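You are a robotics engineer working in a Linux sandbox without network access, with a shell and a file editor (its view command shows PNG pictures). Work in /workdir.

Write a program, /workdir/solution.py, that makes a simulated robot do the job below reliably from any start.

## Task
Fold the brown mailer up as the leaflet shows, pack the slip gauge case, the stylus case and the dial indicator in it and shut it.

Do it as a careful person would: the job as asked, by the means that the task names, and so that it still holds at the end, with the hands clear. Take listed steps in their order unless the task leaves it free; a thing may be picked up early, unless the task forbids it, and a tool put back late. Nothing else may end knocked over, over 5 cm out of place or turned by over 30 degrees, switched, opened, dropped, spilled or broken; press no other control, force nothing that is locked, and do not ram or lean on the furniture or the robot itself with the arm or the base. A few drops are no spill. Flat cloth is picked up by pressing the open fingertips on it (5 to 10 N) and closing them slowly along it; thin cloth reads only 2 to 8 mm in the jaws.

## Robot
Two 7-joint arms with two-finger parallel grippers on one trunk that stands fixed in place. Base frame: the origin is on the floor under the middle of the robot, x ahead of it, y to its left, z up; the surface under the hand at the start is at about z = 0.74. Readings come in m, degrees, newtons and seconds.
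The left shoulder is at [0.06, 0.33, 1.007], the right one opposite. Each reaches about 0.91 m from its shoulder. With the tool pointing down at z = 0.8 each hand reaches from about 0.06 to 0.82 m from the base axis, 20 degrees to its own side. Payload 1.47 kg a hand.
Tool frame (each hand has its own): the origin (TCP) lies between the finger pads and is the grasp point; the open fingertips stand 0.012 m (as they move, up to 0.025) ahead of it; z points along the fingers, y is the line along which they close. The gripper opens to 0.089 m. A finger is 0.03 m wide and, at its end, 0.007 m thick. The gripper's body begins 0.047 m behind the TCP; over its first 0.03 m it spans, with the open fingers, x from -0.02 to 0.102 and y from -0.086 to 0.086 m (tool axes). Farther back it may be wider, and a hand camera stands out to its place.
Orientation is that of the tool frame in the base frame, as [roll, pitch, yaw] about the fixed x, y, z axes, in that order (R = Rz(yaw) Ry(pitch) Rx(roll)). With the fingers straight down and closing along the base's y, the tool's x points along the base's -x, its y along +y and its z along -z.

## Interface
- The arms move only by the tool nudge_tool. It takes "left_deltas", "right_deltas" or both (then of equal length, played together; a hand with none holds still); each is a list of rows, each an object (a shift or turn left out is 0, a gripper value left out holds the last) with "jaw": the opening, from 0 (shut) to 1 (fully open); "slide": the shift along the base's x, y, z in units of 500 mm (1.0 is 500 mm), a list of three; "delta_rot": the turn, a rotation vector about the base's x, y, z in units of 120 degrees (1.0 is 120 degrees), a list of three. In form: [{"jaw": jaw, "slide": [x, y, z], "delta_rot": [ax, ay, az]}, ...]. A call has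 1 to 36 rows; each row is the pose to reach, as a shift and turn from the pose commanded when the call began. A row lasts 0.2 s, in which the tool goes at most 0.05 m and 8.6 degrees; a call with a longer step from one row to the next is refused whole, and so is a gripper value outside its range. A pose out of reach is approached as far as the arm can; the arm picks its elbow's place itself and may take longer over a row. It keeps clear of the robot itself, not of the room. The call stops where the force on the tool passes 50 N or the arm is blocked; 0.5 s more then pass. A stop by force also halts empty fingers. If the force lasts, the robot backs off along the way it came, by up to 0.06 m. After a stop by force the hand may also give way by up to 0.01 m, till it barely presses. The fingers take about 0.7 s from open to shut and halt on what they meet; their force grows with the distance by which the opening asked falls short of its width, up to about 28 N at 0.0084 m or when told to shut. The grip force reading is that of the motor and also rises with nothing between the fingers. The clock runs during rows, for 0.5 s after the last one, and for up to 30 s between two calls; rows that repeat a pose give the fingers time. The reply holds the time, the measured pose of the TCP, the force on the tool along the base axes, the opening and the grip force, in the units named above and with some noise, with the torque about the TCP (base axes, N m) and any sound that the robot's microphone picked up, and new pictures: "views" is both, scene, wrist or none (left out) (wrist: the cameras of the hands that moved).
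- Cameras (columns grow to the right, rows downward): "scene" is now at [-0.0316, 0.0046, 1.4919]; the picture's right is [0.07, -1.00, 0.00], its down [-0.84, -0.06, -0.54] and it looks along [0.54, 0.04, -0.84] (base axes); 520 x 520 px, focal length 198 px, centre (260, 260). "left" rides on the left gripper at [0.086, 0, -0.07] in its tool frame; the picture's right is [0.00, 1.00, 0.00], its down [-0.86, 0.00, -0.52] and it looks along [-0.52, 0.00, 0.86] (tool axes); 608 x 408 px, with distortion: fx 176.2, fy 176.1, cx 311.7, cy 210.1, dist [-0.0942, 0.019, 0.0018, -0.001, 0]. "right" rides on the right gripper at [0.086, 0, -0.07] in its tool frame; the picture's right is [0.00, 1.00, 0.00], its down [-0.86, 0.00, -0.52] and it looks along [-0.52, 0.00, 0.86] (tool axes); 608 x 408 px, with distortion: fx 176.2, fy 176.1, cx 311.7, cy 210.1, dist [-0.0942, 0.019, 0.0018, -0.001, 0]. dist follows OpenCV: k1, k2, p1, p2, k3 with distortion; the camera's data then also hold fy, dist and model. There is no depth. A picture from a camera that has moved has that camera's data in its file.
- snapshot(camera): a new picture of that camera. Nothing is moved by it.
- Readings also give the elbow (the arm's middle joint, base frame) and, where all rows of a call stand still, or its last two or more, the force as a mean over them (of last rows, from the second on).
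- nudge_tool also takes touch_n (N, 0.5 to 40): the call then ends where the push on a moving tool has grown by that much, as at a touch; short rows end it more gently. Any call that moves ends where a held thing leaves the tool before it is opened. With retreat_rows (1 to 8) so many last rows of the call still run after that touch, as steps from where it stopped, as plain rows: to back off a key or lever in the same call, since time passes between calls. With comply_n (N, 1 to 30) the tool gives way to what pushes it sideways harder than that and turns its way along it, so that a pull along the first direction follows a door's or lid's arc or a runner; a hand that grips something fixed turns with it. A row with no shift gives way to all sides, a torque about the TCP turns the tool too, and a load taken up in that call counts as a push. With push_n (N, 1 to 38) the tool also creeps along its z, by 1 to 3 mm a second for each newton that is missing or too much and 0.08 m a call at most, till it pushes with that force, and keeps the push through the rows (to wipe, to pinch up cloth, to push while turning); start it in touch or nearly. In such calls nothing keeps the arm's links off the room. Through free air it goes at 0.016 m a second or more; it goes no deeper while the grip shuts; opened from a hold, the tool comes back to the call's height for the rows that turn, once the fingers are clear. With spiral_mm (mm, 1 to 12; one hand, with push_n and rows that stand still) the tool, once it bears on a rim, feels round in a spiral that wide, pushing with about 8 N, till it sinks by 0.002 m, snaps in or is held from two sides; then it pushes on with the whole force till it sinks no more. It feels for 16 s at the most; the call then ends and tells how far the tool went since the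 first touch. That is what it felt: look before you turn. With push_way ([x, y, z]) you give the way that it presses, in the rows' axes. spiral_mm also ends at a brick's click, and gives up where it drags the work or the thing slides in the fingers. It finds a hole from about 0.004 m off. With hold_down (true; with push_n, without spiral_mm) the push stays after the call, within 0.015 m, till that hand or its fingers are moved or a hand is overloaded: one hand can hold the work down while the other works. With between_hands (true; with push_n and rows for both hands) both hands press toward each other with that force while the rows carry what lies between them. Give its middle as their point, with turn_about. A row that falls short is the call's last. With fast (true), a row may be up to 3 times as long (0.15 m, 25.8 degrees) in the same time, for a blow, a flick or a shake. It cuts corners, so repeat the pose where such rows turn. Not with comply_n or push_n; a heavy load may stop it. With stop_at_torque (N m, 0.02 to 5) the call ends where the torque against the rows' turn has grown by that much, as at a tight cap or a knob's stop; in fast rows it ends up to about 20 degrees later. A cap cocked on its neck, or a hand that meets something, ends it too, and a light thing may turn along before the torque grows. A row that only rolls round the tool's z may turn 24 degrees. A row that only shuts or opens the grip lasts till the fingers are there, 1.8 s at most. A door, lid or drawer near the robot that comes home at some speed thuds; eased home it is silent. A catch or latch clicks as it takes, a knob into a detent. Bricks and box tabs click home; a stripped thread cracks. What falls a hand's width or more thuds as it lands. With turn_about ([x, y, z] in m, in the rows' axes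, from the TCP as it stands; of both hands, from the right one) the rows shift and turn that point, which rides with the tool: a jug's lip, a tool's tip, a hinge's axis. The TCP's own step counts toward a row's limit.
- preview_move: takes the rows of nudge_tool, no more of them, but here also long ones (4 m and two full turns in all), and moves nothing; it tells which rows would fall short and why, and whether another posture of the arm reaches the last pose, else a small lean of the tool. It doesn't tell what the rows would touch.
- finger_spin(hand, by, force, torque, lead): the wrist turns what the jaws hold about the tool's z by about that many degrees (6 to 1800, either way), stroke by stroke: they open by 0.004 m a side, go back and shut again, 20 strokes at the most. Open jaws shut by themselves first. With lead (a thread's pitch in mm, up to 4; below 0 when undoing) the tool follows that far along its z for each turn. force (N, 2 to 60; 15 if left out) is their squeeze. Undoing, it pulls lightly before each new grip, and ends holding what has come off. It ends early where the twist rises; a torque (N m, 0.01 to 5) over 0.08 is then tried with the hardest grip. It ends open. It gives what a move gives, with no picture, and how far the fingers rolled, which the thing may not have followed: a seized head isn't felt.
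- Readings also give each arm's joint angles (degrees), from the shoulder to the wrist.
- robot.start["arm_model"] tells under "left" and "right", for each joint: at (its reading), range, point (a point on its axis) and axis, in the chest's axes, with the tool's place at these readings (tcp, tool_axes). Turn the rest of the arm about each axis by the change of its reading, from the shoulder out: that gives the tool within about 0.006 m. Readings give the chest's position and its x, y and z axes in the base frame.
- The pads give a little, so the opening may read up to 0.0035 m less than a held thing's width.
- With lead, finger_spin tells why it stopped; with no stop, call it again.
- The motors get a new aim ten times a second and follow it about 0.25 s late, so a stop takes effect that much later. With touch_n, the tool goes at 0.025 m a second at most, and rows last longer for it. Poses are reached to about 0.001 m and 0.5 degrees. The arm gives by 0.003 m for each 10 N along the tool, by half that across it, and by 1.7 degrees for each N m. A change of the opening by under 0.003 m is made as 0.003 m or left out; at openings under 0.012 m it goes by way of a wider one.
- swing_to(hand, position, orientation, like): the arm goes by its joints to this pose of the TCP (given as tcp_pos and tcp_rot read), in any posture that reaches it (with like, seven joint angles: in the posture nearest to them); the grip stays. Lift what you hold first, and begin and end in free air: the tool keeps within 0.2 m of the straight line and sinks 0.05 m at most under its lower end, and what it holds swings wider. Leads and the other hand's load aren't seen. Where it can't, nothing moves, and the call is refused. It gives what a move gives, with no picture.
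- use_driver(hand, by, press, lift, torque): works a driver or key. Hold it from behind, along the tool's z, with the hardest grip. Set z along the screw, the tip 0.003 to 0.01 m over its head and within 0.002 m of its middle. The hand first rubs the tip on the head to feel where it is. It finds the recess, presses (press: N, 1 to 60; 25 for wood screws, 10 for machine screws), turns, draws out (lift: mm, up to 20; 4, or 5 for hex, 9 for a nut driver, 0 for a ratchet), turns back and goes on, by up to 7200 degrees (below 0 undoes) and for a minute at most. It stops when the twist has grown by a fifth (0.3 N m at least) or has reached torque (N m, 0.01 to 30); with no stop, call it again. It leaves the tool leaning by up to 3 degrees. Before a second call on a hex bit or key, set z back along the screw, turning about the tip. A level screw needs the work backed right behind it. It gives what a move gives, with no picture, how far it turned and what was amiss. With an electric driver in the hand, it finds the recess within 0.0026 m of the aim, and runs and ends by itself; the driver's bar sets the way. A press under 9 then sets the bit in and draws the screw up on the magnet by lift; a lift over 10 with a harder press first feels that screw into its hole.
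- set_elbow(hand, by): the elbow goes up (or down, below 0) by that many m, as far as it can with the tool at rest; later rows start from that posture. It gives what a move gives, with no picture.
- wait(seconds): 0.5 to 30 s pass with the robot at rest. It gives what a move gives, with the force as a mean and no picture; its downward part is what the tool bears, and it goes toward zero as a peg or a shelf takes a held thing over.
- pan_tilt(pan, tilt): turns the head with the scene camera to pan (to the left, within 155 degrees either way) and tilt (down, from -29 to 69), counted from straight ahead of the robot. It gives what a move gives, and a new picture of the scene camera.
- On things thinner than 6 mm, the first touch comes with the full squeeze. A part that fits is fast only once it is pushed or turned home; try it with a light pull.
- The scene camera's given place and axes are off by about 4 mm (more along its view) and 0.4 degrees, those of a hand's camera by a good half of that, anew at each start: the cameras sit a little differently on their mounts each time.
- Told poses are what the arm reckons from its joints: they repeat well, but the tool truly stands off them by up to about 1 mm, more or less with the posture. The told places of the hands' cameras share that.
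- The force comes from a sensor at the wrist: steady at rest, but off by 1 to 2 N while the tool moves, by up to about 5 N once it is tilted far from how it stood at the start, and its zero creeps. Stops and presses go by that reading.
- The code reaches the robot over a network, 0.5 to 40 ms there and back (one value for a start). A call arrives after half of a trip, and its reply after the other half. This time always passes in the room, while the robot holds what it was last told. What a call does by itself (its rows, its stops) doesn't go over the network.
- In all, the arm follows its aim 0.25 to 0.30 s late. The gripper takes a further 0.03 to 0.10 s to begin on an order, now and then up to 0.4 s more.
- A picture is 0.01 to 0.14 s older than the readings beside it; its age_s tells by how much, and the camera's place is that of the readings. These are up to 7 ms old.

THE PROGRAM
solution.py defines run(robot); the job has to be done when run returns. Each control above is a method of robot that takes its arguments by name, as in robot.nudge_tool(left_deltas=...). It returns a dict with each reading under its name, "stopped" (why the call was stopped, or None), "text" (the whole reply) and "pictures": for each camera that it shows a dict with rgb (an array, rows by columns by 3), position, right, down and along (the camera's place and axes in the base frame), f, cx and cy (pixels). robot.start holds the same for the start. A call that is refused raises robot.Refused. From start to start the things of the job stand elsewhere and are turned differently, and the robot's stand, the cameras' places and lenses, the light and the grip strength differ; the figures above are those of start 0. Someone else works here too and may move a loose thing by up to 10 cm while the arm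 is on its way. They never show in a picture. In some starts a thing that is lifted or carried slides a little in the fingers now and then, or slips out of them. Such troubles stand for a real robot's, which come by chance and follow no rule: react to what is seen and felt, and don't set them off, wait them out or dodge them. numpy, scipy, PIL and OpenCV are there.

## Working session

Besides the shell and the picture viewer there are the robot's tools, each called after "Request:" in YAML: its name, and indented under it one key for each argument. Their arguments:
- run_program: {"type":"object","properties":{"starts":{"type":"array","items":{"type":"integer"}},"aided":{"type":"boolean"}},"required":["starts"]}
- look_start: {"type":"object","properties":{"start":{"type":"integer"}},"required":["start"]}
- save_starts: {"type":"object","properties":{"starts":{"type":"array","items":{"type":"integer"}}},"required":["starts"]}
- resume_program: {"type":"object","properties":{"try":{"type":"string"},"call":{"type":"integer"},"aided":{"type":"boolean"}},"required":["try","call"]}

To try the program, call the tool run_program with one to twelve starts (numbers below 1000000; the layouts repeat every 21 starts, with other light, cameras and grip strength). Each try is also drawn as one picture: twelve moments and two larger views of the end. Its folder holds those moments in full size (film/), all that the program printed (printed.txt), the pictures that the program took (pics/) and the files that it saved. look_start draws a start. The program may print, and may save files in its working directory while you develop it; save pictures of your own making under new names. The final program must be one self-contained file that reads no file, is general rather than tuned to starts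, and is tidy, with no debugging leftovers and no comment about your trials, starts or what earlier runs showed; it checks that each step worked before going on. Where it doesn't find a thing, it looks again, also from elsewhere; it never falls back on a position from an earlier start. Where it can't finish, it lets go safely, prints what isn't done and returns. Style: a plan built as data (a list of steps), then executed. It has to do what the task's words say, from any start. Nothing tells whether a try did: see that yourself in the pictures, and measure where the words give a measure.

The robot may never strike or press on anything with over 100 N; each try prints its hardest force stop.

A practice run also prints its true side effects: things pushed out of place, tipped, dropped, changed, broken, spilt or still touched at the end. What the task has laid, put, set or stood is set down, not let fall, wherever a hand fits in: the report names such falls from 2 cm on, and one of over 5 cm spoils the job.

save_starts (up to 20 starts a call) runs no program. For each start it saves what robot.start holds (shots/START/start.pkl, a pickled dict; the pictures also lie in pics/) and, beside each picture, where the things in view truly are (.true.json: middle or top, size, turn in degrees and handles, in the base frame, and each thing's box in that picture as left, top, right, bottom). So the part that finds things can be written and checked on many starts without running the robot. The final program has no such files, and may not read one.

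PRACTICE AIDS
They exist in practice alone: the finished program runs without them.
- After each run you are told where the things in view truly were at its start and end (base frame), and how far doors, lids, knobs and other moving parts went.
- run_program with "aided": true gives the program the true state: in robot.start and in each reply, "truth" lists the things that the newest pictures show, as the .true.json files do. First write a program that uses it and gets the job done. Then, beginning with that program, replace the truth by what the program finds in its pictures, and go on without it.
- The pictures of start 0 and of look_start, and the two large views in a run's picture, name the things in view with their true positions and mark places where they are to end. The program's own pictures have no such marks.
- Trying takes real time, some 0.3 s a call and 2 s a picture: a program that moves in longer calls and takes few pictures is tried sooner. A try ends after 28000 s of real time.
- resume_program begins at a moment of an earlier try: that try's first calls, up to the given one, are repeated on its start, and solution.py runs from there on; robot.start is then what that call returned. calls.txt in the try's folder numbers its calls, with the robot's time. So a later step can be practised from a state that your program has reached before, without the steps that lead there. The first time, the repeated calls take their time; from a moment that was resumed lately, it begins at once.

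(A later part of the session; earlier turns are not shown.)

View /tmp/final_b.png

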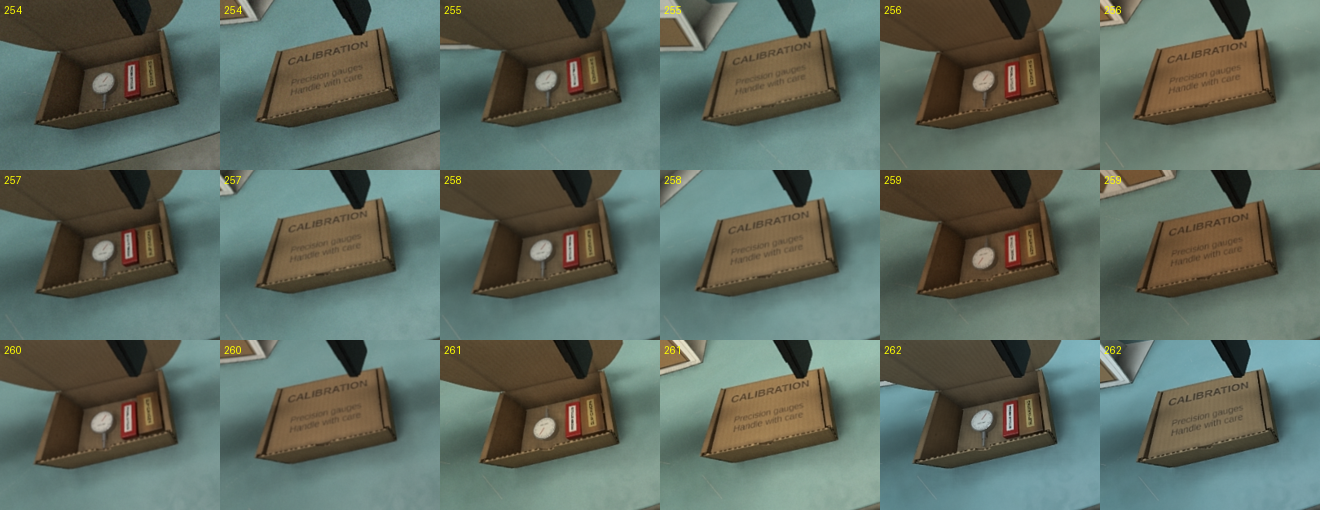

